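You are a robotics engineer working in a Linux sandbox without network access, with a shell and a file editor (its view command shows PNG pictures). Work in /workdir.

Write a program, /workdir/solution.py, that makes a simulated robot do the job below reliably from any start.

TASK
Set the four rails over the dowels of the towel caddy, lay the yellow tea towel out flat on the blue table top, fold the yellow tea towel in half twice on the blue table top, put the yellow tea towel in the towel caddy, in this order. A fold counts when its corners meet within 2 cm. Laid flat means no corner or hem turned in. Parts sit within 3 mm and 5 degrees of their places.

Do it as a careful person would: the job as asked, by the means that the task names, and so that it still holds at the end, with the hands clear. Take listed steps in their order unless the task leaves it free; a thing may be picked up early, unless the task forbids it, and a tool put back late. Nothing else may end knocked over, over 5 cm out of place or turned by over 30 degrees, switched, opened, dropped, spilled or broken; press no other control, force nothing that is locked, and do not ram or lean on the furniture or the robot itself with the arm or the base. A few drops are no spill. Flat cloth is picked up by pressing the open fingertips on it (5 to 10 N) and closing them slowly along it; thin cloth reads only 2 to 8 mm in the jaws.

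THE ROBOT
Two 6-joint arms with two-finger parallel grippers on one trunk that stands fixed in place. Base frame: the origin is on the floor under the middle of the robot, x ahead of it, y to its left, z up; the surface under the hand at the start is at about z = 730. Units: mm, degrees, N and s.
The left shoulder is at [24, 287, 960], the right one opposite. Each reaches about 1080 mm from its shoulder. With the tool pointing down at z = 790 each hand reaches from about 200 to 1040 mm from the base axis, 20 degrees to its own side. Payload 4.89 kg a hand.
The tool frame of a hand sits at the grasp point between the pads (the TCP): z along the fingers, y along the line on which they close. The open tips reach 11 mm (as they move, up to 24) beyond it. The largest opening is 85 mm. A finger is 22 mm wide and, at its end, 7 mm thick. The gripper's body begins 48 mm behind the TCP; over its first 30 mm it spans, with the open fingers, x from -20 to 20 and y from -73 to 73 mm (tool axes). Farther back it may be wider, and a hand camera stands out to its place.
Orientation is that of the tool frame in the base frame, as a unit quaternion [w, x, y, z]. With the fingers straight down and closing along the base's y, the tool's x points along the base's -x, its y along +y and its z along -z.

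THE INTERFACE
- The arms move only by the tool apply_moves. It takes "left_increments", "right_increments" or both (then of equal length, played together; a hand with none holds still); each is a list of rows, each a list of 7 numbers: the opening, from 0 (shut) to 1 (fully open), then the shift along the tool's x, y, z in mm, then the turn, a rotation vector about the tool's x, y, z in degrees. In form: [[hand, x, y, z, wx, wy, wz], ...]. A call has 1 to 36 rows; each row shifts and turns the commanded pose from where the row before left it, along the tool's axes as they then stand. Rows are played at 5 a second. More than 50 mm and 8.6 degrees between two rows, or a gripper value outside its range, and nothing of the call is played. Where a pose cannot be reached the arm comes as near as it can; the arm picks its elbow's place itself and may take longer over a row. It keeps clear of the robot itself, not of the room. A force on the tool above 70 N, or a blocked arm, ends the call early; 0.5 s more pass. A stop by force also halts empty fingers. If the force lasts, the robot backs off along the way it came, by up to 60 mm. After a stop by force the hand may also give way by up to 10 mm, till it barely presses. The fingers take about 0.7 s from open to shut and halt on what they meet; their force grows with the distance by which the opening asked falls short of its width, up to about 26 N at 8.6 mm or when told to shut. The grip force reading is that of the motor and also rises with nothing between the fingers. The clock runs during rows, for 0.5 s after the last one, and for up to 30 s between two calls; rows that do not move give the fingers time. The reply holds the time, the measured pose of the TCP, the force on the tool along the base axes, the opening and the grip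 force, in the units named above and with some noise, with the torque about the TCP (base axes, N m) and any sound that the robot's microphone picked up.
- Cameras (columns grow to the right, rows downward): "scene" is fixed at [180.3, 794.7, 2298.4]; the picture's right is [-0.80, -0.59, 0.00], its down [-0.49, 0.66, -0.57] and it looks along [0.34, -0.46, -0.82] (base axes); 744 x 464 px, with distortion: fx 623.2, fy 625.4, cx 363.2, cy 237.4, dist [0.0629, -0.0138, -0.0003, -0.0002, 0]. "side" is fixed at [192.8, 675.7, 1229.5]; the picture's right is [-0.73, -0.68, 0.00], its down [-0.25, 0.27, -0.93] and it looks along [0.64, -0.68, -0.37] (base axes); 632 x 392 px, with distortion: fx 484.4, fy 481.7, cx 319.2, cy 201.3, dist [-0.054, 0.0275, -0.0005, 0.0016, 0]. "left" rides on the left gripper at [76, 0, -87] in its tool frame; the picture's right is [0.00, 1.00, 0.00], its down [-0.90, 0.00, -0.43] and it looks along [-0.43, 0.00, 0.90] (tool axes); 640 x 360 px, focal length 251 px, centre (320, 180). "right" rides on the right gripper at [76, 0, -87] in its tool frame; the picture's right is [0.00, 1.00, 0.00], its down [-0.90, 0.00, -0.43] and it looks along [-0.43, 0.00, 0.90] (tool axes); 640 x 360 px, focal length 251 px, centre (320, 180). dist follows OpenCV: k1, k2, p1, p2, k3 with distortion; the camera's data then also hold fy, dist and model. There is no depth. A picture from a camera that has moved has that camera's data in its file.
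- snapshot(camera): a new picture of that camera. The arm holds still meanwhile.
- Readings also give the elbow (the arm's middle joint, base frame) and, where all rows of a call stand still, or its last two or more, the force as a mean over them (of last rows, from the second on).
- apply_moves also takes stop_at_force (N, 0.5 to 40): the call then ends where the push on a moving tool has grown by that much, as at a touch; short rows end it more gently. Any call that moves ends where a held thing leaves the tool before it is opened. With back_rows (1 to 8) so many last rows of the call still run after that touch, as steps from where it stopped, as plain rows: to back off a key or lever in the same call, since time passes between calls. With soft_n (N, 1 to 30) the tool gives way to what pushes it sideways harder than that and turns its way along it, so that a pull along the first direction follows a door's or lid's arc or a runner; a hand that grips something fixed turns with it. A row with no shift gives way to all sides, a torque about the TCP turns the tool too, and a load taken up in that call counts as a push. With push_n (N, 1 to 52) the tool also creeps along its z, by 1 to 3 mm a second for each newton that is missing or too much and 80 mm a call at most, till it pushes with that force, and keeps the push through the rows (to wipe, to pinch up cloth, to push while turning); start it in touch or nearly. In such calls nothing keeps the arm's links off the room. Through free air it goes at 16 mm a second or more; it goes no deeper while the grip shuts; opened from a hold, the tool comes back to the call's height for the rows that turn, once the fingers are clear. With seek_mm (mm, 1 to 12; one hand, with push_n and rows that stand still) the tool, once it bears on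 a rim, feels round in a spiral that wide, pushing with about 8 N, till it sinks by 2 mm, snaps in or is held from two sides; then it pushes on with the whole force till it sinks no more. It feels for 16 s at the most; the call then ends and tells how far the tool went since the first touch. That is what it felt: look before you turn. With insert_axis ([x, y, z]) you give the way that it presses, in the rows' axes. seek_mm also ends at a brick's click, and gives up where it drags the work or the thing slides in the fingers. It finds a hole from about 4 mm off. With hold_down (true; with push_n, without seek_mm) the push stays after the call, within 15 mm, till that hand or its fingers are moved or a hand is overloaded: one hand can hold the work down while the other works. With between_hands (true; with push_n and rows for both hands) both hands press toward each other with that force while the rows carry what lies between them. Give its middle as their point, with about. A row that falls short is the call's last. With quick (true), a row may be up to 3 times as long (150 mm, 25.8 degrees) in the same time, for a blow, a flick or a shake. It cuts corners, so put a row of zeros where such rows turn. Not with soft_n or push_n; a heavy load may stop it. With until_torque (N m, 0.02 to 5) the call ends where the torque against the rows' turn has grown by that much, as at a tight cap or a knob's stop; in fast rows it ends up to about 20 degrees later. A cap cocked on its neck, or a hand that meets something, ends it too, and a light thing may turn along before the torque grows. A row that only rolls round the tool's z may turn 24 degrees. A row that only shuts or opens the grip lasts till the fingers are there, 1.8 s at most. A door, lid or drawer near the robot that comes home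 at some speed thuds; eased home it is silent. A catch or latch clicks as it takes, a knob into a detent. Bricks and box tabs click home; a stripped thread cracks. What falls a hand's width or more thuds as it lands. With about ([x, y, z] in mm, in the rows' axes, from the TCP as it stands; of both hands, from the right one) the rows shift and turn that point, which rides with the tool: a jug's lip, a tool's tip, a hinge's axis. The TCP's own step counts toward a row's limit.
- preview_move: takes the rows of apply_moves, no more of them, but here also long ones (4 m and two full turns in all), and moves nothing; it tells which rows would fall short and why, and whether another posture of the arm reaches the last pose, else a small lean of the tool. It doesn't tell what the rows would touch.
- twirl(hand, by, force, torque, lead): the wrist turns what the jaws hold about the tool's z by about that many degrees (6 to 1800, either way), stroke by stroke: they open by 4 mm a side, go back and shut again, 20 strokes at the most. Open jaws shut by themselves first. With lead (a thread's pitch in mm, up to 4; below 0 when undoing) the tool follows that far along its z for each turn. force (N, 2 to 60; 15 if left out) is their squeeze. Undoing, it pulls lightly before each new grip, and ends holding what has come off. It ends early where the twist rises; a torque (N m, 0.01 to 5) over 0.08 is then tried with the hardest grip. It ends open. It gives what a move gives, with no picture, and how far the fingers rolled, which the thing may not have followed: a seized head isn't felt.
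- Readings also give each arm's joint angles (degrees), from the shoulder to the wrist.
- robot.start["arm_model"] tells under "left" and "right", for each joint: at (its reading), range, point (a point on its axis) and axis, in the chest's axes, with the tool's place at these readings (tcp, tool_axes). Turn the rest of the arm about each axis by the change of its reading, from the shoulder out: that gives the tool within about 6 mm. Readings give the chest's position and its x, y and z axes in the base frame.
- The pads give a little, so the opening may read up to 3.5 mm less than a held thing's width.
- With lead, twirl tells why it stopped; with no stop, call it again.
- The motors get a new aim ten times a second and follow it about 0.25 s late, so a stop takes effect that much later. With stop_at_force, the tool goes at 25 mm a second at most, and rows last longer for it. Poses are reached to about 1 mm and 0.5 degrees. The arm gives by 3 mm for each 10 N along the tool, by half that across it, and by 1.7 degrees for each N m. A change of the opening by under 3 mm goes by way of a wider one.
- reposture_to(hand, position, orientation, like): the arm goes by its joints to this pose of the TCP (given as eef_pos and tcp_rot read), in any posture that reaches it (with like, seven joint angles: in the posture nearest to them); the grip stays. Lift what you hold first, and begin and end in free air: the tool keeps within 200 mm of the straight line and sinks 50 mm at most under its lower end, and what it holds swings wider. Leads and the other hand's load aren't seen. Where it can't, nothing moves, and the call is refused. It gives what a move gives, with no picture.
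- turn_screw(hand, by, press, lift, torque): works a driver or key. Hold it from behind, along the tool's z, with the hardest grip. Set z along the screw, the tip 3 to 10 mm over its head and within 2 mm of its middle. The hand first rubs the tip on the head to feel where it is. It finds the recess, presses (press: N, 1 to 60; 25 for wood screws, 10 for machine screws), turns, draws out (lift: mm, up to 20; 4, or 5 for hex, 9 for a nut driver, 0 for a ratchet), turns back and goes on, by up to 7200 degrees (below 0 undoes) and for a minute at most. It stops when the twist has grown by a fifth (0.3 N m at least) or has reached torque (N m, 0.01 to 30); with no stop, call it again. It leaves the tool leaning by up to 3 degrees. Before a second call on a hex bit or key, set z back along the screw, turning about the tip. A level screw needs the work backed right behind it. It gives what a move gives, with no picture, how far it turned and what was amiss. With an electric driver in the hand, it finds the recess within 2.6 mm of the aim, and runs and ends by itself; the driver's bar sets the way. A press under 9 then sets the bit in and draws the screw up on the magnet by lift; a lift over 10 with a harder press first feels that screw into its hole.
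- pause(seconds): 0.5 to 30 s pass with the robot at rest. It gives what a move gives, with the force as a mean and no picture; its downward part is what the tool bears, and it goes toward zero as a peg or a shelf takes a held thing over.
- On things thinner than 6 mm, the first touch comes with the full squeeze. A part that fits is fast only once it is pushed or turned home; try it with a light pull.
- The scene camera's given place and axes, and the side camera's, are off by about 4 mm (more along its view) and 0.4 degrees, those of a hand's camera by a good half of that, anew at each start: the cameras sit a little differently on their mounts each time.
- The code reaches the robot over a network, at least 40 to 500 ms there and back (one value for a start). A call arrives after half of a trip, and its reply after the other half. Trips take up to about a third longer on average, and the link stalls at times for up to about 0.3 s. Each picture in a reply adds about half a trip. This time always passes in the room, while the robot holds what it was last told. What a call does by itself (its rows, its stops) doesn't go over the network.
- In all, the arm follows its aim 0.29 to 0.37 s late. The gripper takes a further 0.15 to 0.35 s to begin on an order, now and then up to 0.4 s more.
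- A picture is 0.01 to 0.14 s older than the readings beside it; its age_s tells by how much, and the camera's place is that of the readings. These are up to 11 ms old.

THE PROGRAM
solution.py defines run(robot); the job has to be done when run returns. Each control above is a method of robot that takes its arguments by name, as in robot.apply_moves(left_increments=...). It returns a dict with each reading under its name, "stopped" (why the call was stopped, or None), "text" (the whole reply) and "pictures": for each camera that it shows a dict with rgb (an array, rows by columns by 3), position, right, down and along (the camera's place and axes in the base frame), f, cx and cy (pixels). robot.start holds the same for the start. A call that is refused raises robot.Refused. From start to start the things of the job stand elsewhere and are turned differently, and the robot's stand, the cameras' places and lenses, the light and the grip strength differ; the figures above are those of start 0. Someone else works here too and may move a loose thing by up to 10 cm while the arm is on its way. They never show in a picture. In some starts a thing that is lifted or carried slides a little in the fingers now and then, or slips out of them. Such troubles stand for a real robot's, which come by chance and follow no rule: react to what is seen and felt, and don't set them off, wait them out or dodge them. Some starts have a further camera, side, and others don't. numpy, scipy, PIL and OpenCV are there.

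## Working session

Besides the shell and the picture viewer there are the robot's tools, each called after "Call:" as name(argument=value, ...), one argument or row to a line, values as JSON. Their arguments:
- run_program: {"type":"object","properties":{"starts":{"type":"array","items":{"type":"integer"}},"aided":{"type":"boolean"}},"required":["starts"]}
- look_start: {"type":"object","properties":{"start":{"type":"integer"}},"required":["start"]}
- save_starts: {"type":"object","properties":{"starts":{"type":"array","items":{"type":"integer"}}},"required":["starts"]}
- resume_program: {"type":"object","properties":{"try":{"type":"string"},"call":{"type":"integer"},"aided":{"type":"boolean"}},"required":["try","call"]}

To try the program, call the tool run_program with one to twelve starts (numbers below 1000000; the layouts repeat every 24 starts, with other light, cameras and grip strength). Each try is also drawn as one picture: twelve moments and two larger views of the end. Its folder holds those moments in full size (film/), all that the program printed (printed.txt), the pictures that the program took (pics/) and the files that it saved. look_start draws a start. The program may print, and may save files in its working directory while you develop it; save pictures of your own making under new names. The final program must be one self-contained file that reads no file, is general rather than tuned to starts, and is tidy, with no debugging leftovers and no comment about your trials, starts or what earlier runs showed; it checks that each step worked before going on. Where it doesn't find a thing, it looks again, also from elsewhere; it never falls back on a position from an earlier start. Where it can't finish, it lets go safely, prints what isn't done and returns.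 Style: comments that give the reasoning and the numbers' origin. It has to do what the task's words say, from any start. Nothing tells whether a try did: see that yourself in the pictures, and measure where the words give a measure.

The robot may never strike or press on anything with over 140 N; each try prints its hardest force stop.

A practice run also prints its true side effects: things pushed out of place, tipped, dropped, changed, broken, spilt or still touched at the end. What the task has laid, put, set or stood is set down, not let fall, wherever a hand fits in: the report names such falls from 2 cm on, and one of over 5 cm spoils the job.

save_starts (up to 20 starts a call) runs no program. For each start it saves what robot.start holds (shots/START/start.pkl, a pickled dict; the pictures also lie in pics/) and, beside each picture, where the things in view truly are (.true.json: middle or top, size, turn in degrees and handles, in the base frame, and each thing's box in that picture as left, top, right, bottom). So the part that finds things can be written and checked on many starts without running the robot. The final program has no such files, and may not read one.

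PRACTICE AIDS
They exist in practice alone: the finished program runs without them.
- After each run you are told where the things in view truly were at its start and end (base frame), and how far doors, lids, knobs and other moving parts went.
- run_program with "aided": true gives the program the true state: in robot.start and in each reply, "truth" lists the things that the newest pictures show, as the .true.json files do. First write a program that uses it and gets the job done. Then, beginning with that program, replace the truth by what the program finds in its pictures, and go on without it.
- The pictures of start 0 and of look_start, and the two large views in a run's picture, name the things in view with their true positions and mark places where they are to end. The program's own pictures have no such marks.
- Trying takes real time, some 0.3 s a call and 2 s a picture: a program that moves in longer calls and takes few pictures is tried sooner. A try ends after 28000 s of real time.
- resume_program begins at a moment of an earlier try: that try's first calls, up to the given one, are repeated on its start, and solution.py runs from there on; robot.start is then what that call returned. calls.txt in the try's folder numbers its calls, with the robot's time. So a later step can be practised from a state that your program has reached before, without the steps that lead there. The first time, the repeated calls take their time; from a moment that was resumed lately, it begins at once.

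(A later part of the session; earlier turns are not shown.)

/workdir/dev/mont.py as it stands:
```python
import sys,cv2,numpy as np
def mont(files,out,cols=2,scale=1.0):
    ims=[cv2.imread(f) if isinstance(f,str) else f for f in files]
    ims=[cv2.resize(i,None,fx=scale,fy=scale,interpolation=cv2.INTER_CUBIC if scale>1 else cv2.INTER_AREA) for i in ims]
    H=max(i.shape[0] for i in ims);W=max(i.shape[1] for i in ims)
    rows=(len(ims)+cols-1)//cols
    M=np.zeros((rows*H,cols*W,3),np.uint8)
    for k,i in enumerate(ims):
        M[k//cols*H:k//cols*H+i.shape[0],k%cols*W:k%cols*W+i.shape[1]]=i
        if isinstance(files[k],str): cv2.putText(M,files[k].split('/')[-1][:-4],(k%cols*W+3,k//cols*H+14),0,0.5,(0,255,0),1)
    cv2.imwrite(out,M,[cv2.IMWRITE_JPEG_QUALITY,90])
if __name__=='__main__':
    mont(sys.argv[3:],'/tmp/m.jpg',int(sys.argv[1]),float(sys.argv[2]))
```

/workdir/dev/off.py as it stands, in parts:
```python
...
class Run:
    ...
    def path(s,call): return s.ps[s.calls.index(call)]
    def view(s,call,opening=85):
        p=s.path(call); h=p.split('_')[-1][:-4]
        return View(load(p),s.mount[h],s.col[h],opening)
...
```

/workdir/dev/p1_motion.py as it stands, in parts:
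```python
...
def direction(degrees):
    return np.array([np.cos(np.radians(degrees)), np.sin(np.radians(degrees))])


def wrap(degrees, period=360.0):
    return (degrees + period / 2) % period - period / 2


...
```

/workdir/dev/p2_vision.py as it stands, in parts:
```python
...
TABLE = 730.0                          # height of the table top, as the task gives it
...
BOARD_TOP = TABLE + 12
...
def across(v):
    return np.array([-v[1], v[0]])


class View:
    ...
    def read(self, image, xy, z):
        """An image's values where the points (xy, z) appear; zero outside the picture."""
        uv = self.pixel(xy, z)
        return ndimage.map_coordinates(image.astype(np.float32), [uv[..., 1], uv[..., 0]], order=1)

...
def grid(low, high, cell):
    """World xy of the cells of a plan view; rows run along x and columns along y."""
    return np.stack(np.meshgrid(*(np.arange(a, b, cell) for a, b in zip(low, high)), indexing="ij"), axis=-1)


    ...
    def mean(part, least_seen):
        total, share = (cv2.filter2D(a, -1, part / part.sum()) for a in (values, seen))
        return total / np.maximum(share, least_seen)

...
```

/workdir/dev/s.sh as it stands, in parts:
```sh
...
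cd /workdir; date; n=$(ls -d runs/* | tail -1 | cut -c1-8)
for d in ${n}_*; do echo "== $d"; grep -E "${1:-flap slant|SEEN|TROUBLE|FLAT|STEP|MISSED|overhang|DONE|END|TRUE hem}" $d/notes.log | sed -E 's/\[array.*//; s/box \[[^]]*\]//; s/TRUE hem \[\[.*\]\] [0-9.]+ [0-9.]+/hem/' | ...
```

View /tmp/m.jpg

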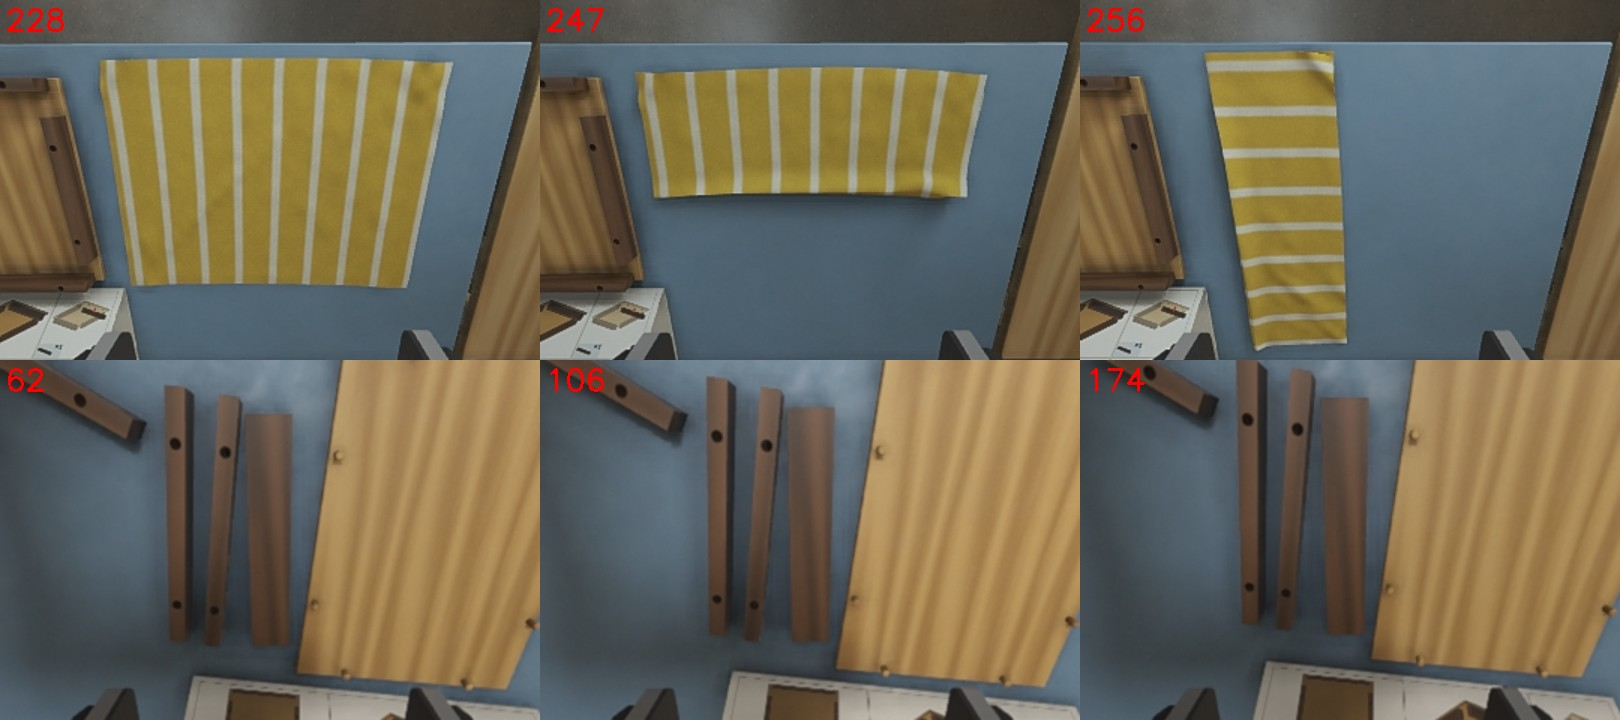

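```bash
cd /workdir; cat > /tmp/sd2.py <<'EOF'
exec(open('/workdir/dev/off.py').read())
def top_layer(view, middle, outward, z):
    plan = middle + grid((-118, -78), (150, 79), 1.0) @ np.array([outward, across(outward)])
    yellow = view.read(view.yellowness - view.redness, plan, z)
    stripes = view.read(view.yellowness, plan, z)
    depths=[]
    for band in (np.s_[8:32], np.s_[-32:-8]):
        y = ndimage.gaussian_filter1d(yellow[:, band].mean(1), 1)
        end = np.flatnonzero(y > 0.62 * np.percentile(y, 65))[-1]
        depths.append(110 - np.argmin(ndimage.gaussian_filter1d(stripes[:, band].mean(1), 4)[end - 110:end - 50]))
    along, sideways = (ndimage.gaussian_filter(stripes, 2.5, order=o)[15:225] for o in ((1, 0), (0, 1)))
    cross = np.clip(sideways ** 2 - 0.25 * along ** 2, 0, None)
    return depths, round(float(ndimage.uniform_filter(cross, 40).max() / (along ** 2).mean()),2)
def tru(l):
    try: return np.array(json.loads(re.search(r'\[\[.*\]\]',l)[0]),float)
    except Exception: return None
def box(l):
    m=re.search(r'box \[ *(-?[\d.]+) +(-?[\d.]+) *\] (-?[\d.]+) \[ *([\d.]+) +([\d.]+)',l); return np.array([float(m[1]),float(m[2])]),float(m[3]),float(m[4])
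gap=lambda C: -1 if C is None else round(max(np.linalg.norm(a-b) for a in C for b in C))
cl=lambda l:int(l[1:l.index(']')])
for d in sorted(sum([glob.glob('/workdir/runs/%s_*'%a) for a in sys.argv[1:]],[])):
    r=Run(d); L=r.notes
    for i,l in enumerate(L):
        if 'STOWED' not in l: continue
        j=max(k for k in range(i) if 'STEP stow' in L[k]); k=max(k for k in range(j) if 'STEP second' in L[k]); k=next(q for q in range(k,j) if 'SEEN' in L[q])
        m,a,l0=box(L[k]); s0=top_layer(r.view(cl(L[k])),m,direction(wrap(a,180)),TABLE+6)
        m2,a2,l2=box(L[i-2]); s2=top_layer(r.view(cl(L[i-2])),m2,direction(wrap(a2,180)),BOARD_TOP+8)
        C=tru(L[i-1])
        print(d[14:17],d[23:],'gap',gap(tru(L[k+1])),gap(C),'dx',None if C is None else int(np.ptp(C[:,0])),'|',*s0[0][::-1],s0[1],int(l0),'|',*s2[0],s2[1],int(l2))
EOF
python3 /tmp/sd2.py 051 052 055 058 062 064
```

```text
051 49 gap 16 13 dx 6 | 109 109 0.0 249 | 68 75 46.02 184
051 52 gap 19 12 dx 12 | 73 70 0.0 254 | 110 107 0.0 198
051 53 gap 24 27 dx 15 | 103 76 0.01 251 | 51 110 32.71 214
051 54 gap 12 12 dx 8 | 109 109 0.0 253 | 73 73 0.0 221
051 55 gap 16 17 dx 11 | 73 108 0.0 250 | 109 110 0.0 193
051 57 gap 9 15 dx 13 | 74 109 0.0 249 | 68 110 0.0 215
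052 61 gap 22 18 dx 16 | 101 106 0.01 256 | 69 110 0.0 241
052 62 gap 10 7 dx 3 | 108 107 0.0 249 | 76 75 0.0 246
052 63 gap 9 11 dx 10 | 110 110 0.0 250 | 73 75 0.0 246
052 64 gap 12 15 dx 14 | 73 108 0.0 254 | 68 110 0.0 221
052 67 gap 20 19 dx 17 | 74 72 0.0 253 | 109 110 0.0 226
052 68 gap 15 13 dx 9 | 51 110 0.0 249 | 74 76 0.0 247
052 70 gap 19 6 dx 2 | 72 75 0.0 250 | 110 110 0.0 222
052 73 gap 19 22 dx 16 | 76 76 0.03 254 | 108 109 0.0 219
052 74 gap 12 14 dx 12 | 71 73 0.0 252 | 110 109 0.0 221
052 75 gap -1 8 dx 2 | 72 73 0.0 251 | 109 108 0.0 224
052 77 gap 25 12 dx 10 | 96 103 0.0 250 | 72 73 0.0 252
055 61 gap 13 17 dx 17 | 75 109 0.0 256 | 73 109 0.0 247
055 65 gap 6 13 dx 2 | 71 73 0.0 252 | 110 108 0.0 224
055 66 gap 29 113 dx 62 | 52 72 0.01 254 | 107 106 0.0 225
055 67 gap 10 5 dx 2 | 108 110 0.0 252 | 108 74 0.0 220
055 69 gap 6 12 dx 3 | 71 72 0.0 255 | 108 107 0.0 222
055 71 gap 13 10 dx 4 | 74 74 0.0 253 | 51 108 0.0 224
055 72 gap 18 6 dx 5 | 107 107 0.0 248 | 74 73 0.0 247
055 73 gap 12 11 dx 4 | 73 71 0.01 255 | 110 109 0.0 224
055 76 gap 11 11 dx 2 | 108 107 0.0 255 | 108 108 0.0 222
055 78 gap 9 8 dx 6 | 110 107 0.0 253 | 73 74 0.0 247
055 79 gap 32 34 dx 30 | 110 73 0.01 254 | 82 74 0.0 250
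058 63 gap 10 6 dx 4 | 110 51 0.0 249 | 74 74 0.0 248
058 66 gap 13 18 dx 16 | 72 109 0.0 252 | 68 71 0.0 244
058 79 gap 11 12 dx 4 | 76 73 0.0 252 | 107 109 0.0 221
058 80 gap 22 26 dx 22 | 72 109 0.0 252 | 79 78 0.0 250
058 82 gap 31 19 dx 16 | 106 104 0.0 254 | 72 79 0.0 249
058 83 gap 11 8 dx 6 | 106 106 0.0 251 | 71 72 0.0 219
058 85 gap 15 13 dx 3 | 73 109 0.0 254 | 109 108 0.0 224
058 86 gap 13 10 dx 2 | 107 109 0.0 250 | 76 75 0.0 249
058 91 gap 16 13 dx 11 | 72 72 0.0 252 | 110 110 0.0 220
058 92 gap 8 19 dx 11 | 110 109 0.0 254 | 73 73 0.0 214
058 94 gap 7 9 dx 5 | 109 110 0.0 251 | 73 72 0.0 242
062 100 gap 21 23 dx 21 | 70 71 0.0 255 | 72 109 0.0 246
062 101 gap 14 13 dx 12 | 108 69 0.02 254 | 108 110 0.0 229
062 102 gap 14 9 dx 2 | 109 109 0.0 249 | 76 75 0.0 250
062 104 gap 20 25 dx 24 | 72 70 0.0 255 | 82 80 0.0 255
062 105 gap 22 15 dx 4 | 75 73 0.0 254 | 108 109 0.0 222
062 106 gap 15 20 dx 12 | 73 74 0.0 254 | 109 75 0.0 221
062 107 gap 11 6 dx 2 | 106 107 0.0 248 | 75 73 0.0 246
062 109 gap 18 20 dx 20 | 110 69 0.01 250 | 77 75 0.0 248
062 81 gap 12 16 dx 13 | 108 108 0.0 258 | 108 108 0.0 220
062 82 gap 14 12 dx 5 | 108 109 0.0 256 | 110 109 0.0 223
064 103 gap 9 13 dx 4 | 74 73 0.0 253 | 108 107 0.0 222
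064 104 gap 8 6 dx 4 | 75 73 0.0 255 | 110 109 0.0 224
064 110 gap 12 12 dx 5 | 71 72 0.0 251 | 109 108 0.0 223
064 111 gap 15 13 dx 4 | 105 107 0.0 249 | 76 75 0.0 249
064 112 gap 10 9 dx 1 | 75 109 0.0 252 | 110 108 0.0 220
064 113 gap 13 13 dx 10 | 73 109 0.0 254 | 110 109 0.0 223
064 114 gap 13 12 dx 5 | 77 73 0.0 250 | 108 107 0.0 223
064 115 gap 19 16 dx 10 | 77 73 0.0 253 | 110 109 0.0 222
064 116 gap 13 5 dx 1 | 109 108 0.0 250 | 75 75 0.0 247
064 117 gap 9 10 dx 10 | 78 71 0.0 253 | 108 110 0.0 223
064 119 gap 27 232 dx 126 | 77 73 0.0 257 | 51 110 2.57 223
```

```bash
cd /workdir; python3 - <<'EOF'
exec(open('/workdir/dev/off.py').read())
ims=[]
for d in ('055_start66','051_start53','051_start49','064_start119','064_start115','055_start79'):
    r=Run('/workdir/runs/'+d); i=next(k for k,l in enumerate(r.notes) if 'STOWED' in l); c=int(r.notes[i][1:r.notes[i].index(']')])
    print(d,r.notes[i-1][:120])
    im=cv2.imread(r.path(c))[:200,220:420]; im=cv2.resize(im,None,fx=2.5,fy=2.5,interpolation=cv2.INTER_CUBIC); cv2.putText(im,d,(5,30),0,0.8,(0,0,255),2); ims.append(im)
mont(ims,'/tmp/m.jpg',3,1)
EOF
sed -n '/STEP first_fold/,$p' runs/055_start66/notes.log | grep TRUE | cut -c1-140
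```

```text
055_start66 [542] TRUE  [[840,-15,743],[896,-108,756],[901,-108,745],[902,-110,743]] 0.26 761.0 [113, 109, 12, 3]
051_start53 [301] TRUE  [[939,-77,744],[924,-99,743],[928,-96,747],[930,-92,743]] 0.26 767.0 [18, 27, 6, 6]
051_start49 [422] TRUE  [[912,-157,752],[918,-149,743],[918,-151,744],[915,-157,745]] 0.26 762.0 [8, 13, 2, 7]
064_start119 [314] TRUE  [[902,-217,743],[776,-23,765],[901,-211,753],[901,-216,746]] 0.26 770.0 [3, 232, 226, 9]
064_start115 [317] TRUE  [[901,-110,745],[892,-109,753],[893,-110,756],[902,-110,743]] 0.26 766.0 [2, 12, 3, 16]
055_start79 [316] TRUE  [[910,-207,745],[886,-225,743],[891,-218,750],[916,-208,743]] 0.27 766.0 [6, 30, 11, 28]
[477] TRUE  [[617,141,731],[621,638,731],[619,642,738],[614,150,733]] 0.5 741.0 [10, 497, 8, 492]
[486] TRUE  [[598,367,731],[1087,371,731],[1092,373,737],[608,369,733]] 0.52 743.0 [10, 489, 8, 484]
[492] TRUE edge [[565,369,720],[1057,358,731],[1061,360,737],[571,371,731]] 0.52 741.0 [13, 492, 7, 490]
[498] TRUE arc2 [[615,368,981],[871,367,731],[874,368,737],[616,368,977]] 0.29 985.0 [4, 358, 7, 352]
[500] TRUE arc2 [[793,370,826],[871,367,731],[874,368,737],[793,370,822]] 0.26 837.0 [4, 123, 7, 117]
[506] TRUE  [[866,368,740],[890,361,731],[894,361,736],[891,362,740]] 0.26 755.0 [26, 27, 6, 5]
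[522] TRUE  [[633,152,740],[610,158,731],[606,158,735],[609,157,739]] 0.27 755.0 [25, 25, 6, 5]
[528] TRUE edge [[577,156,738],[567,160,722],[562,159,726],[564,157,735]] 0.25 752.0 [13, 19, 6, 9]
[536] TRUE down [[838,-15,743],[866,-108,771],[867,-107,776],[868,-109,775]] 0.23 779.0 [104, 101, 5, 2]
[542] TRUE  [[840,-15,743],[896,-108,756],[901,-108,745],[902,-110,743]] 0.26 761.0 [113, 109, 12, 3]
```

View /tmp/m.jpg

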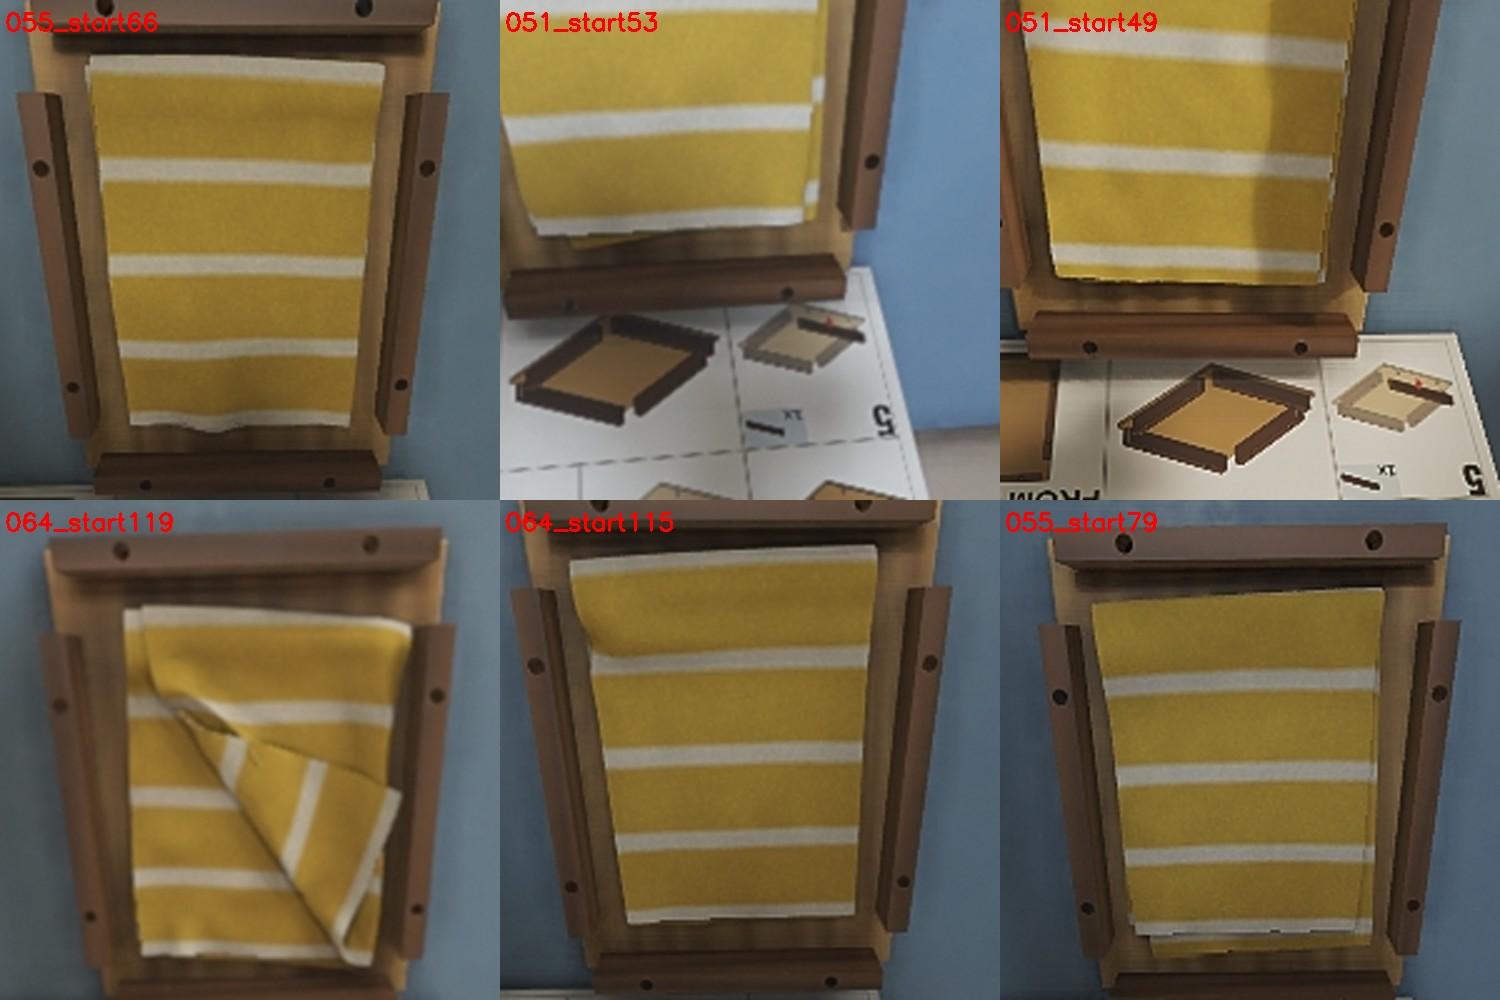

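```bash
cd /workdir; wc -l dev/p*.py; cat dev/mk.sh; cat dev/p1_motion.py
```

```text
  188 dev/p1_motion.py
  249 dev/p2_vision.py
  381 dev/p3_rails.py
  167 dev/p4_outline.py
  490 dev/p5_towel.py
  135 dev/p6_fold.py
   62 dev/p7_job.py
 1672 total
cd /workdir; cat dev/p1_motion.py dev/p2_vision.py dev/p3_rails.py $(ls dev/p4*.py dev/p5*.py dev/p6*.py dev/p7*.py 2>/dev/null) dev/xlib.py "$@" > solution.py; python3 -m py_compile solution.py
import collections
import contextlib
import copy
import itertools

import numpy as np
import cv2
from scipy import ndimage, optimize, spatial
from scipy.spatial.transform import Rotation

HANDS = ("left", "right")
DOWN = np.diag([-1.0, 1.0, -1.0])      # fingers down, closing along the base's y
UP = np.array([0.0, 0.0, 1.0])
FULL_OPENING = 85.0
CAMERA = np.array([76.0, 0.0, -87.0])  # a hand camera's place in its tool frame


class Trouble(Exception):
    """A step did not work; the caller looks again and tries anew."""


class Slipped(Trouble):
    """What a hand held has left it."""


class Missed(Trouble):
    """A grip did not take, and nothing has been lifted."""


def unit(v):
    v = np.asarray(v, float)
    return v / np.linalg.norm(v)


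def turn(axis, degrees):
    return Rotation.from_rotvec(unit(axis) * degrees, degrees=True).as_matrix()


def heading(v):
    return np.degrees(np.arctan2(v[1], v[0]))


def direction(degrees):
    return np.array([np.cos(np.radians(degrees)), np.sin(np.radians(degrees))])


def wrap(degrees, period=360.0):
    return (degrees + period / 2) % period - period / 2


def at(xy, z):
    return np.array([xy[0], xy[1], z], float)


def facing(yaw, tilt=0.0):
    """Tool down with its camera looking along `yaw`, then tipped that way about the closing line."""
    return turn(UP, yaw) @ turn([0, 1, 0], -tilt) @ DOWN


class Arms:
    """Absolute moves for both hands on top of the robot's relative rows."""

    def __init__(self, robot):
        self.robot = robot
        self.now = dict(robot.start)
        self.aim = {h: self.pose(h) for h in HANDS}
        self.opening = {h: FULL_OPENING if self.width(h) > 20 else 0.0 for h in HANDS}
        self.base = {"left": np.array([60., 420, 960]), "right": np.array([60., -420, 960])}

    def pose(self, hand):
        w, x, y, z = self.now[hand + "_tcp_rot"]
        return np.array(self.now[hand + "_eef_pos"]), Rotation.from_quat([x, y, z, w]).as_matrix()

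    def width(self, hand):
        return self.now[hand + "_grip_width"]

    def force(self, hand):
        return np.array(self.now[hand + "_contact_force"])

    def stretch(self, hand, p, R):
        """How far upper arm and forearm (817 mm together) must reach for this pose."""
        side = 1 if hand == "right" else -1
        wrist = np.asarray(p) - 242 * R[:, 2] - self.base[hand]
        plane = np.arctan2(wrist[1], wrist[0]) - side * np.arcsin(134 / np.hypot(*wrist[:2]))
        across = np.array([-np.sin(plane), np.cos(plane), 0])
        return np.linalg.norm(wrist - side * 134 * across - 100 * unit(np.cross(R[:, 2], across)))

    def tilt_for(self, poses, most):
        """The least tipping about the closing line that best brings all these (hand, position, yaw) within reach."""
        return min(range(0, most + 1, 5), key=lambda tilt: max(800, *(self.stretch(h, p, facing(yaw, tilt)) for h, p, yaw in poses)))

    def lean(self, hand, p, R=DOWN, axis=None, limit=795):
        """R, tipped outward (about `axis`, if given) just as far as reaching p calls for."""
        out = np.asarray(p) - self.base[hand]
        outward = np.array([out[1], -out[0], 0.0])
        axis = outward if axis is None else axis * np.sign(axis @ outward)
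        choices = [turn(axis, t) @ R for t in range(0, 88, 3)]
        reach = np.array([self.stretch(hand, p, c) for c in choices])
        return choices[int(np.argmax(reach <= max(limit, reach.min())))]

    def send(self, rows, **options):
        try:
            reply = self.robot.apply_moves(**{h + "_increments": r for h, r in rows.items()}, **options)
        except self.robot.Refused as refused:
            raise Trouble(str(refused)) from refused
        self.now.update(reply)
        return reply

    def rows(self, routes, step):
        rows = {h: [] for h in routes}
        state = {h: (*self.aim[h], self.opening[h]) for h in routes}
        for leg in zip(*routes.values()):
            legs, count = {}, 1
            for h, goal in zip(routes, leg):
                goal = list(goal) + [None] * (3 - len(goal))
                p, R, opening = (old if new is None else new for old, new in zip(state[h], goal))
                spin = Rotation.from_matrix(state[h][1].T @ R).as_rotvec(degrees=True)
                shift = np.asarray(p, float) - state[h][0]
                legs[h] = (shift, spin, state[h][1], opening)
                count = max(count, int(np.ceil(np.linalg.norm(shift) / step)), int(np.ceil(np.linalg.norm(spin) / 8.4)))
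                state[h] = (np.asarray(p, float), R, opening)
            for h, (shift, spin, R, opening) in legs.items():
                for _ in range(count):
                    rows[h].append([float(v) for v in (opening / FULL_OPENING, *(R.T @ shift / count), *(spin / count))])
                    R = R @ Rotation.from_rotvec(spin / count, degrees=True).as_matrix()
        return rows, state

    def follow(self, routes, step=48.0, rest=0, **options):
        """Play waypoints (position, orientation, opening; None keeps one) for one or both hands."""
        rows, goal = self.rows(routes, step)
        for h in rows:
            rows[h] += [[rows[h][-1][0]] + [0.0] * 6] * rest
            self.opening[h] = goal[h][2]
        for first in range(0, len(next(iter(rows.values()))), 36):
            reply = self.send({h: r[first:first + 36] for h, r in rows.items()}, **options)
            short = "out of reach" in reply["text"]
            if reply["stopped"] or short:
                break
        why = reply["stopped"] or ""
        if "passed its limit" in why:
            self.now.update(self.robot.pause(seconds=1.0))          # the arm backs off after these readings
        for h in routes:
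            astray = np.linalg.norm(self.pose(h)[0] - goal[h][0]) > 9
            self.aim[h] = self.pose(h) if astray or short or why or "push_n" in options else goal[h][:2]
            if rest:                                                # settled: take up what the long moves have missed
                self.aim[h] = self.pose(h)[0], self.aim[h][1]
            LOG(h, "%.1f" % np.degrees(Rotation.from_matrix(goal[h][1].T @ self.pose(h)[1]).magnitude()), np.round(goal[h][0], 1), reply[h + "_eef_pos"], reply[h + "_contact_force"], reply[h + "_grip_width"], reply[h + "_grip_force"], reply["time"], N[0], (reply["stopped"] or "")[:70])
        if short:
            raise Trouble([line for line in reply["text"].split("\n") if "out of reach" in line][0])
        if "left the tool" in why:
            raise Slipped(why)
        if why and "as much as was asked" not in why:
            raise Trouble(why)
        return bool(why)

    def go(self, hand, p=None, R=None, opening=None, **options):
        return self.follow({hand: [(p, R, opening)]}, **options)

    def trim(self, hand, p, R, within=0.35):
        """The arm lands up to 3 mm off its aim; nudge it until the readings agree."""
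        for _ in range(4):
            self.aim[hand] = q, Q = self.pose(hand)
            if np.linalg.norm((q - p)[:2]) < within and Rotation.from_matrix(Q.T @ R).magnitude() * 70 < within:
                return
            self.go(hand, p, R)

    def rise(self, hand, z, **options):
        p = self.aim[hand][0]
        self.go(hand, at(p, max(p[2], z)), **options)

    def get_clear(self, hand, z):
        """Open and rise after trouble, whatever else is reported on the way."""
        for _ in range(3):
            with contextlib.suppress(Trouble):
                if self.opening[hand] < 25:
                    self.go(hand, opening=self.width(hand) + 25)
                p, R = self.aim[hand]
                if p[2] < z:
                    self.go(hand, at(p, z), self.lean(hand, at(p, z), R, limit=805))
                return

    def press(self, hand, force, rows=3, **options):
        """Push straight down with this force. Ending early is the normal outcome of a seek."""
        down = [float(v) for v in self.pose(hand)[1].T @ -UP]
        still = [[self.opening[hand] / FULL_OPENING] + [0.0] * 6] * rows
        reply = self.send({hand: still}, push_n=force, insert_axis=down, **options)
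        self.aim[hand] = self.pose(hand)
        LOG(hand, "press", force, options, reply[hand + "_eef_pos"], reply[hand + "_contact_force"], reply["time"], (reply["stopped"] or "")[:80])
```

```bash
cd /workdir; cat dev/p2_vision.py
```

```text
# ---------------------------------------------------------------- seeing

TABLE = 730.0                          # height of the table top, as the task gives it
# Sizes of the things, in mm. The dowels stand 140 apart, half a rail's thickness inside each edge.
BOARD = np.array([316.0, 248.0])
BOARD_TOP = TABLE + 12
DOWEL_LENGTH = 14.0
RAIL_LENGTH, RAIL_THICK, RAIL_HEIGHT = 220.0, 16.0, 40.0
HOLE_PITCH = 140.0
TOWEL = np.array([496.0, 356.0])


def rotation2(degrees):
    return turn(UP, degrees)[:2, :2]


def across(v):
    return np.array([-v[1], v[0]])


class View:
    """One picture of a hand camera, with its geometry and its colours."""

    def __init__(self, picture, mount=np.zeros(6), table_colour=None, opening=FULL_OPENING):
        self.picture = picture
        self.rgb = np.asarray(picture["rgb"]).astype(np.float32)
        self.f, self.centre = picture["f"], np.array([picture["cx"], picture["cy"]]) - 0.5
        self.remount(mount)
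        # The own fingers reach up to row 215; wide open, they leave a window between them.
        self.clear = np.zeros(self.rgb.shape[:2], np.float32)
        self.clear[1:200, 1:-1] = 1
        if opening > 80:
            self.clear[200:330, 245:395] = 1
        # Colours are log ratios to the table's blue, which cancels each camera's cast and gain.
        soft = cv2.GaussianBlur(self.rgb, (0, 0), 0.8) + 4
        self.table_colour = self.bluest(soft) if table_colour is None else table_colour
        red, self.light, blue = np.moveaxis(np.log(soft / self.table_colour), 2, 0)
        self.redness, self.yellowness = red - self.light, self.light - blue

    def remount(self, mount):
        """Apply a correction (shift in mm, turn in degrees, camera axes) to the camera's given place."""
        axes = np.array([self.picture[k] for k in ("right", "down", "along")], float).T
        self.position = np.array(self.picture["position"], float) + axes @ mount[:3]
        self.axes = axes @ Rotation.from_rotvec(mount[3:], degrees=True).as_matrix()

    def bluest(self, soft):
        colours = soft[:200].reshape(-1, 3)
        warmth = np.log(colours[:, 0] / colours[:, 2])
        return np.median(colours[warmth < np.percentile(warmth, 12) + 0.1], axis=0)

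    def pixel(self, xy, z):
        xy = np.asarray(xy, float)
        points = np.concatenate([xy, np.broadcast_to(z, xy.shape[:-1])[..., None]], axis=-1)
        d = (points - self.position) @ self.axes
        return self.centre + self.f * d[..., :2] / np.maximum(d[..., 2:], 1e-3)

    def ray(self, uv):
        uv = (np.asarray(uv, float) - self.centre) / self.f
        return np.concatenate([uv, np.ones(uv.shape[:-1] + (1,))], axis=-1) @ self.axes.T

    def ground(self, uv, z):
        d = self.ray(uv)
        return self.position[:2] + d[..., :2] * (z - self.position[2]) / np.minimum(d[..., 2:], -1e-3)

    def read(self, image, xy, z):
        """An image's values where the points (xy, z) appear; zero outside the picture."""
        uv = self.pixel(xy, z)
        return ndimage.map_coordinates(image.astype(np.float32), [uv[..., 1], uv[..., 0]], order=1)

    def sees(self, xy, z):
        return self.read(self.clear, xy, z) > 0.99

    def hide_rail(self, middle, yaw, top, margin=0.0):
        """Take what a rail covers, and a margin round its foot, out of the usable part of the picture."""
        signs = np.array([[1, 1], [1, -1], [-1, -1], [-1, 1]])
        head, foot = (middle + signs * (np.array([RAIL_LENGTH, RAIL_THICK]) / 2 + m) @ rotation2(-yaw) for m in (0, margin))
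        outline = np.vstack([self.pixel(head, top), self.pixel(foot, top - RAIL_HEIGHT)])
        cv2.fillConvexPoly(self.clear, cv2.convexHull(np.clip(outline, -9999, 9999).round().astype(np.int32)), 0.0)

    # Against the table the board measures redness 0.4 and yellowness 0.55, a rail 0.45 and 0.35,
    # the towel 0.4 and 0.85. Glare and shade move these by some 0.15.
    def warm(self):
        return np.clip((self.redness + self.yellowness - 0.35) / 0.4, 0, 1)

    def paleness(self):
        return self.yellowness + 0.2 * self.light

    def brown(self, board):
        """How much each pixel looks like a rail, which is at least 0.24 less pale than the `board`."""
        return np.clip((self.redness - 0.15) / 0.17, 0, 1) * np.clip((board - self.paleness() - 0.07) / 0.14, 0, 1)


def grid(low, high, cell):
    """World xy of the cells of a plan view; rows run along x and columns along y."""
    return np.stack(np.meshgrid(*(np.arange(a, b, cell) for a, b in zip(low, high)), indexing="ij"), axis=-1)


def spot_patch(view, image, size, z, low=(560, -800), high=(960, 600), cell=4.0):
    """(x, y, yaw) and contrast of the rectangle of this size that stands out most from its rim."""
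    reach = cell * np.ceil((np.linalg.norm(size) / 2 + 16) / cell)
    plan = grid(np.array(low) - reach, np.array(high) + reach, cell)
    seen = view.sees(plan, z).astype(np.float32)
    values = view.read(image, plan, z) * seen
    allowed = ((plan >= low) & (plan <= high)).all(-1)
    cells = grid([-reach] * 2, [reach + 1] * 2, cell)

    def mean(part, least_seen):
        total, share = (cv2.filter2D(a, -1, part / part.sum()) for a in (values, seen))
        return total / np.maximum(share, least_seen)

    best, highest = np.zeros(3), -np.inf
    for yaw in np.arange(-90, 90, cell * 0.75):
        local = cells @ rotation2(yaw)
        outside = (np.abs(local) - np.array(size) / 2).max(-1)
        rim = (outside > 0) & (outside < 16)
        # Each half of the rim counts by itself, or the border of a large patch would pass too.
        rims = np.maximum(mean(rim & (local[..., 1] > 0), 0.4), mean(rim & (local[..., 1] < 0), 0.4))
        score = np.where(allowed, mean(outside < 0, 0.75) - rims, -np.inf)
        if score.max() > highest:
            best, highest = np.r_[plan.reshape(-1, 2)[score.argmax()], yaw], score.max()
    return best, highest


def board_edges(view, pose, search):
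    """Pixels on the outline of the board's top within `search` mm of `pose`, and each one's side."""
    pixels, sides = [], []
    steps = np.arange(-search - 3, search + 3.1, 0.25)
    for side in range(4):
        out = direction(pose[2] + 90 * side)
        half, span = BOARD[side % 2] / 2, BOARD[1 - side % 2] / 2
        along = np.arange(4 - span, span - 3, 2.0)
        along = along[np.abs(np.abs(along) - HOLE_PITCH / 2) > 9]
        lines = pose[:2] + along[:, None, None] * across(out) + (half + steps)[:, None] * out
        # Red falls off from the bright top both to the table and to the board's own side face.
        red = view.read(view.rgb[..., 0], lines, BOARD_TOP)
        pixel_mm = np.linalg.norm(at(pose[:2] + half * out, BOARD_TOP) - view.position) / view.f
        fall = -ndimage.gaussian_filter1d(red, 2.5 * pixel_mm, axis=1, order=1)
        wood = view.read(view.warm(), lines - 2 * pixel_mm * out, BOARD_TOP)
        for line, drop, on_board, seen in zip(lines, fall, wood, view.sees(lines, BOARD_TOP)):
            k = 12 + np.argmax(drop[12:-12])
            peak = np.clip(drop[k - 12:k + 13] - drop[k] / 2, 0, None)
            if seen[k - 12:k + 13].all() and seen[len(seen) // 2] and on_board[k - 12] > 0.5 and drop[k] * pixel_mm > 1.5:
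                pixels.append(view.pixel(peak @ line[k - 12:k + 13] / peak.sum(), BOARD_TOP))
                sides.append(side)
    return np.reshape(pixels, (-1, 2)), np.array(sides, int)


def edge_misfit(view, pose, pixels, sides):
    """How far outside the board's outline at `pose` the edge pixels lie, in pixels."""
    points = view.ground(pixels, BOARD_TOP)
    out = direction(pose[2] + 90 * sides).T
    distance = np.hypot(np.linalg.norm(points - view.position[:2], axis=1), view.position[2] - BOARD_TOP)
    return (((points - pose[:2]) * out).sum(1) - BOARD[sides % 2] / 2) * view.f / distance


def fit_board(views, pose, mount, free_mount=False, searches=(14, 5, 3)):
    """Fit the board's pose, and if asked the camera's mount, to its outline in these views.

    Also returns how many edge points agree with the result on each side, and their share of all.
    """
    x = np.r_[pose, mount, -0.2]
    prior = np.r_[pose, np.zeros(6), -0.2]
    # The task puts a hand camera's error at some 2.5 mm and 0.25 degrees; the last unknown is
    # the fraction of a pixel by which blur moves every edge.
    slack = np.r_[3, 3, 1, np.full(3, 2.5), np.full(3, 0.25), 0.2]
    free = np.r_[np.ones(3), np.full(7, free_mount)].astype(bool)
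    for search in searches:
        edges = [board_edges(v, x[:3], search) for v in views]

        def misfit(values):
            x[free] = values
            for v in views:
                v.remount(x[3:9])
            errors = [edge_misfit(v, x[:3], *e) - x[9] for v, e in zip(views, edges)]
            return np.concatenate([0.3 * (x - prior) / slack * free] + errors)

        fit = optimize.least_squares(misfit, x[free], loss="soft_l1" if search > 5 else "cauchy", f_scale=0.3)
        good = np.abs(misfit(fit.x)[len(x):]) < 0.7
    sides = np.concatenate([e[1] for e in edges])
    return x[:3], x[3:9], np.bincount(sides[good], minlength=4), good.sum() / max(len(good), 1)


def find_holes(view, z, low, high):
    """Middles and contrasts of the dark round spots, of a rail hole's size, on the plane at height z."""
    plan = grid(low, high, 1.0)
    light = view.read(np.log(view.rgb[..., 0] + 6), plan, z)
    xx, yy, xy = (9 * ndimage.gaussian_filter(light, 3.0, order=o) for o in ((2, 0), (0, 2), (1, 1)))
    # The smaller curvature is large in a pit only, not in the dark gap between two rails.
    pit = (xx + yy) / 2 - np.hypot((xx - yy) / 2, xy)
    pit *= ndimage.binary_erosion(view.sees(plan, z), iterations=5)
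    holes = []
    for i, j in np.argwhere((pit == ndimage.maximum_filter(pit, 9)) & (pit > 0.04)):
        near = np.s_[i - 4:i + 5, j - 4:j + 5]
        weight = np.clip(pit[near] - pit[i, j] / 2, 0, None)
        holes.append((np.tensordot(weight, plan[near], 2) / weight.sum(), pit[i, j]))
    return holes


Rail = collections.namedtuple("Rail", "middle yaw top")


def find_rails(view, z, low, high, least=0.045):
    """The upright rails whose tops are at z: two holes at the right pitch, joined by dark wood."""
    holes = find_holes(view, z, low, high)
    pairs = []
    for (i, (a, first)), (j, (b, second)) in itertools.combinations(enumerate(holes), 2):
        error = abs(np.linalg.norm(b - a) - HOLE_PITCH)
        if error > 4:
            continue
        along = unit(b - a)
        top = (a + b) / 2 + grid([-56, -4], [57, 5], 4.0) @ np.array([along, across(along)])
        rims = np.array([p + 7.5 * s * along for p in (a, b) for s in (-1, 1)])
        reddish = np.mean(view.read(view.redness, top, z) > 0.22)
        dark = np.median(view.read(view.light, top, z)) < 0 and np.median(view.read(view.yellowness, top, z)) < 0.55
        even = np.std(view.read(view.light, top, z))
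        if reddish > 0.9 and dark and view.read(view.redness, rims, z).min() > 0.18:
            pairs.append((min(first, second) * (1 - error / 8) / (1 + 5 * even), i, j, (a + b) / 2, heading(along)))
    rails, used = [], set()
    for score, i, j, middle, yaw in sorted(pairs, key=lambda pair: -pair[0]):
        if score > least and not {i, j} & used:
            used |= {i, j}
            rails.append(Rail(middle, wrap(yaw, 180), z))
    return rails


def held_hole(view, expected, along, z):
    """Middle of a held rail's hole near `expected`, by its rim: what shows through it may be dark or light."""
    centres = expected + grid([-16, -2], [16.1, 2.1], 0.25) @ np.array([along, across(along)])
    spokes = direction(np.arange(0, 360, 15)).T
    inner, outer = (np.stack([view.read(image, centres[:, :, None] + radius * spokes, z)
                              for image in (view.light, view.light + view.redness)]) for radius in (3.9, 5.1))
    # The share of the rim that shows a step in brightness: over 0.75 at a hole, under 0.45 on plain wood.
    score = np.minimum(np.abs(outer - inner).max(0) / 0.15, 1).mean(-1)
    return centres[score > 0.93 * score.max()].mean(0) if score.max() > 0.58 else None


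def held_top(view, middle, along, z):
    """Height of a held rail's top, expected near z, from how wide it looks below the camera."""
    steps = np.arange(5, 11.5, 0.1)
    spine = middle + np.r_[-84:-77, -62:-36][:, None, None] * along
    half = []
    for side in (-1, 1):
        lines = spine + side * steps[:, None] * across(along)
        colours = np.stack([view.read(np.log(view.rgb[..., k] + 8), lines, z) for k in range(3)], axis=-1)
        change = np.linalg.norm(ndimage.gaussian_filter1d(colours, 3, axis=1, order=1), axis=-1)
        half.append(steps[change.argmax(1)])
    return view.position[2] - (view.position[2] - z) * RAIL_THICK / np.median(half[0] + half[1])
```

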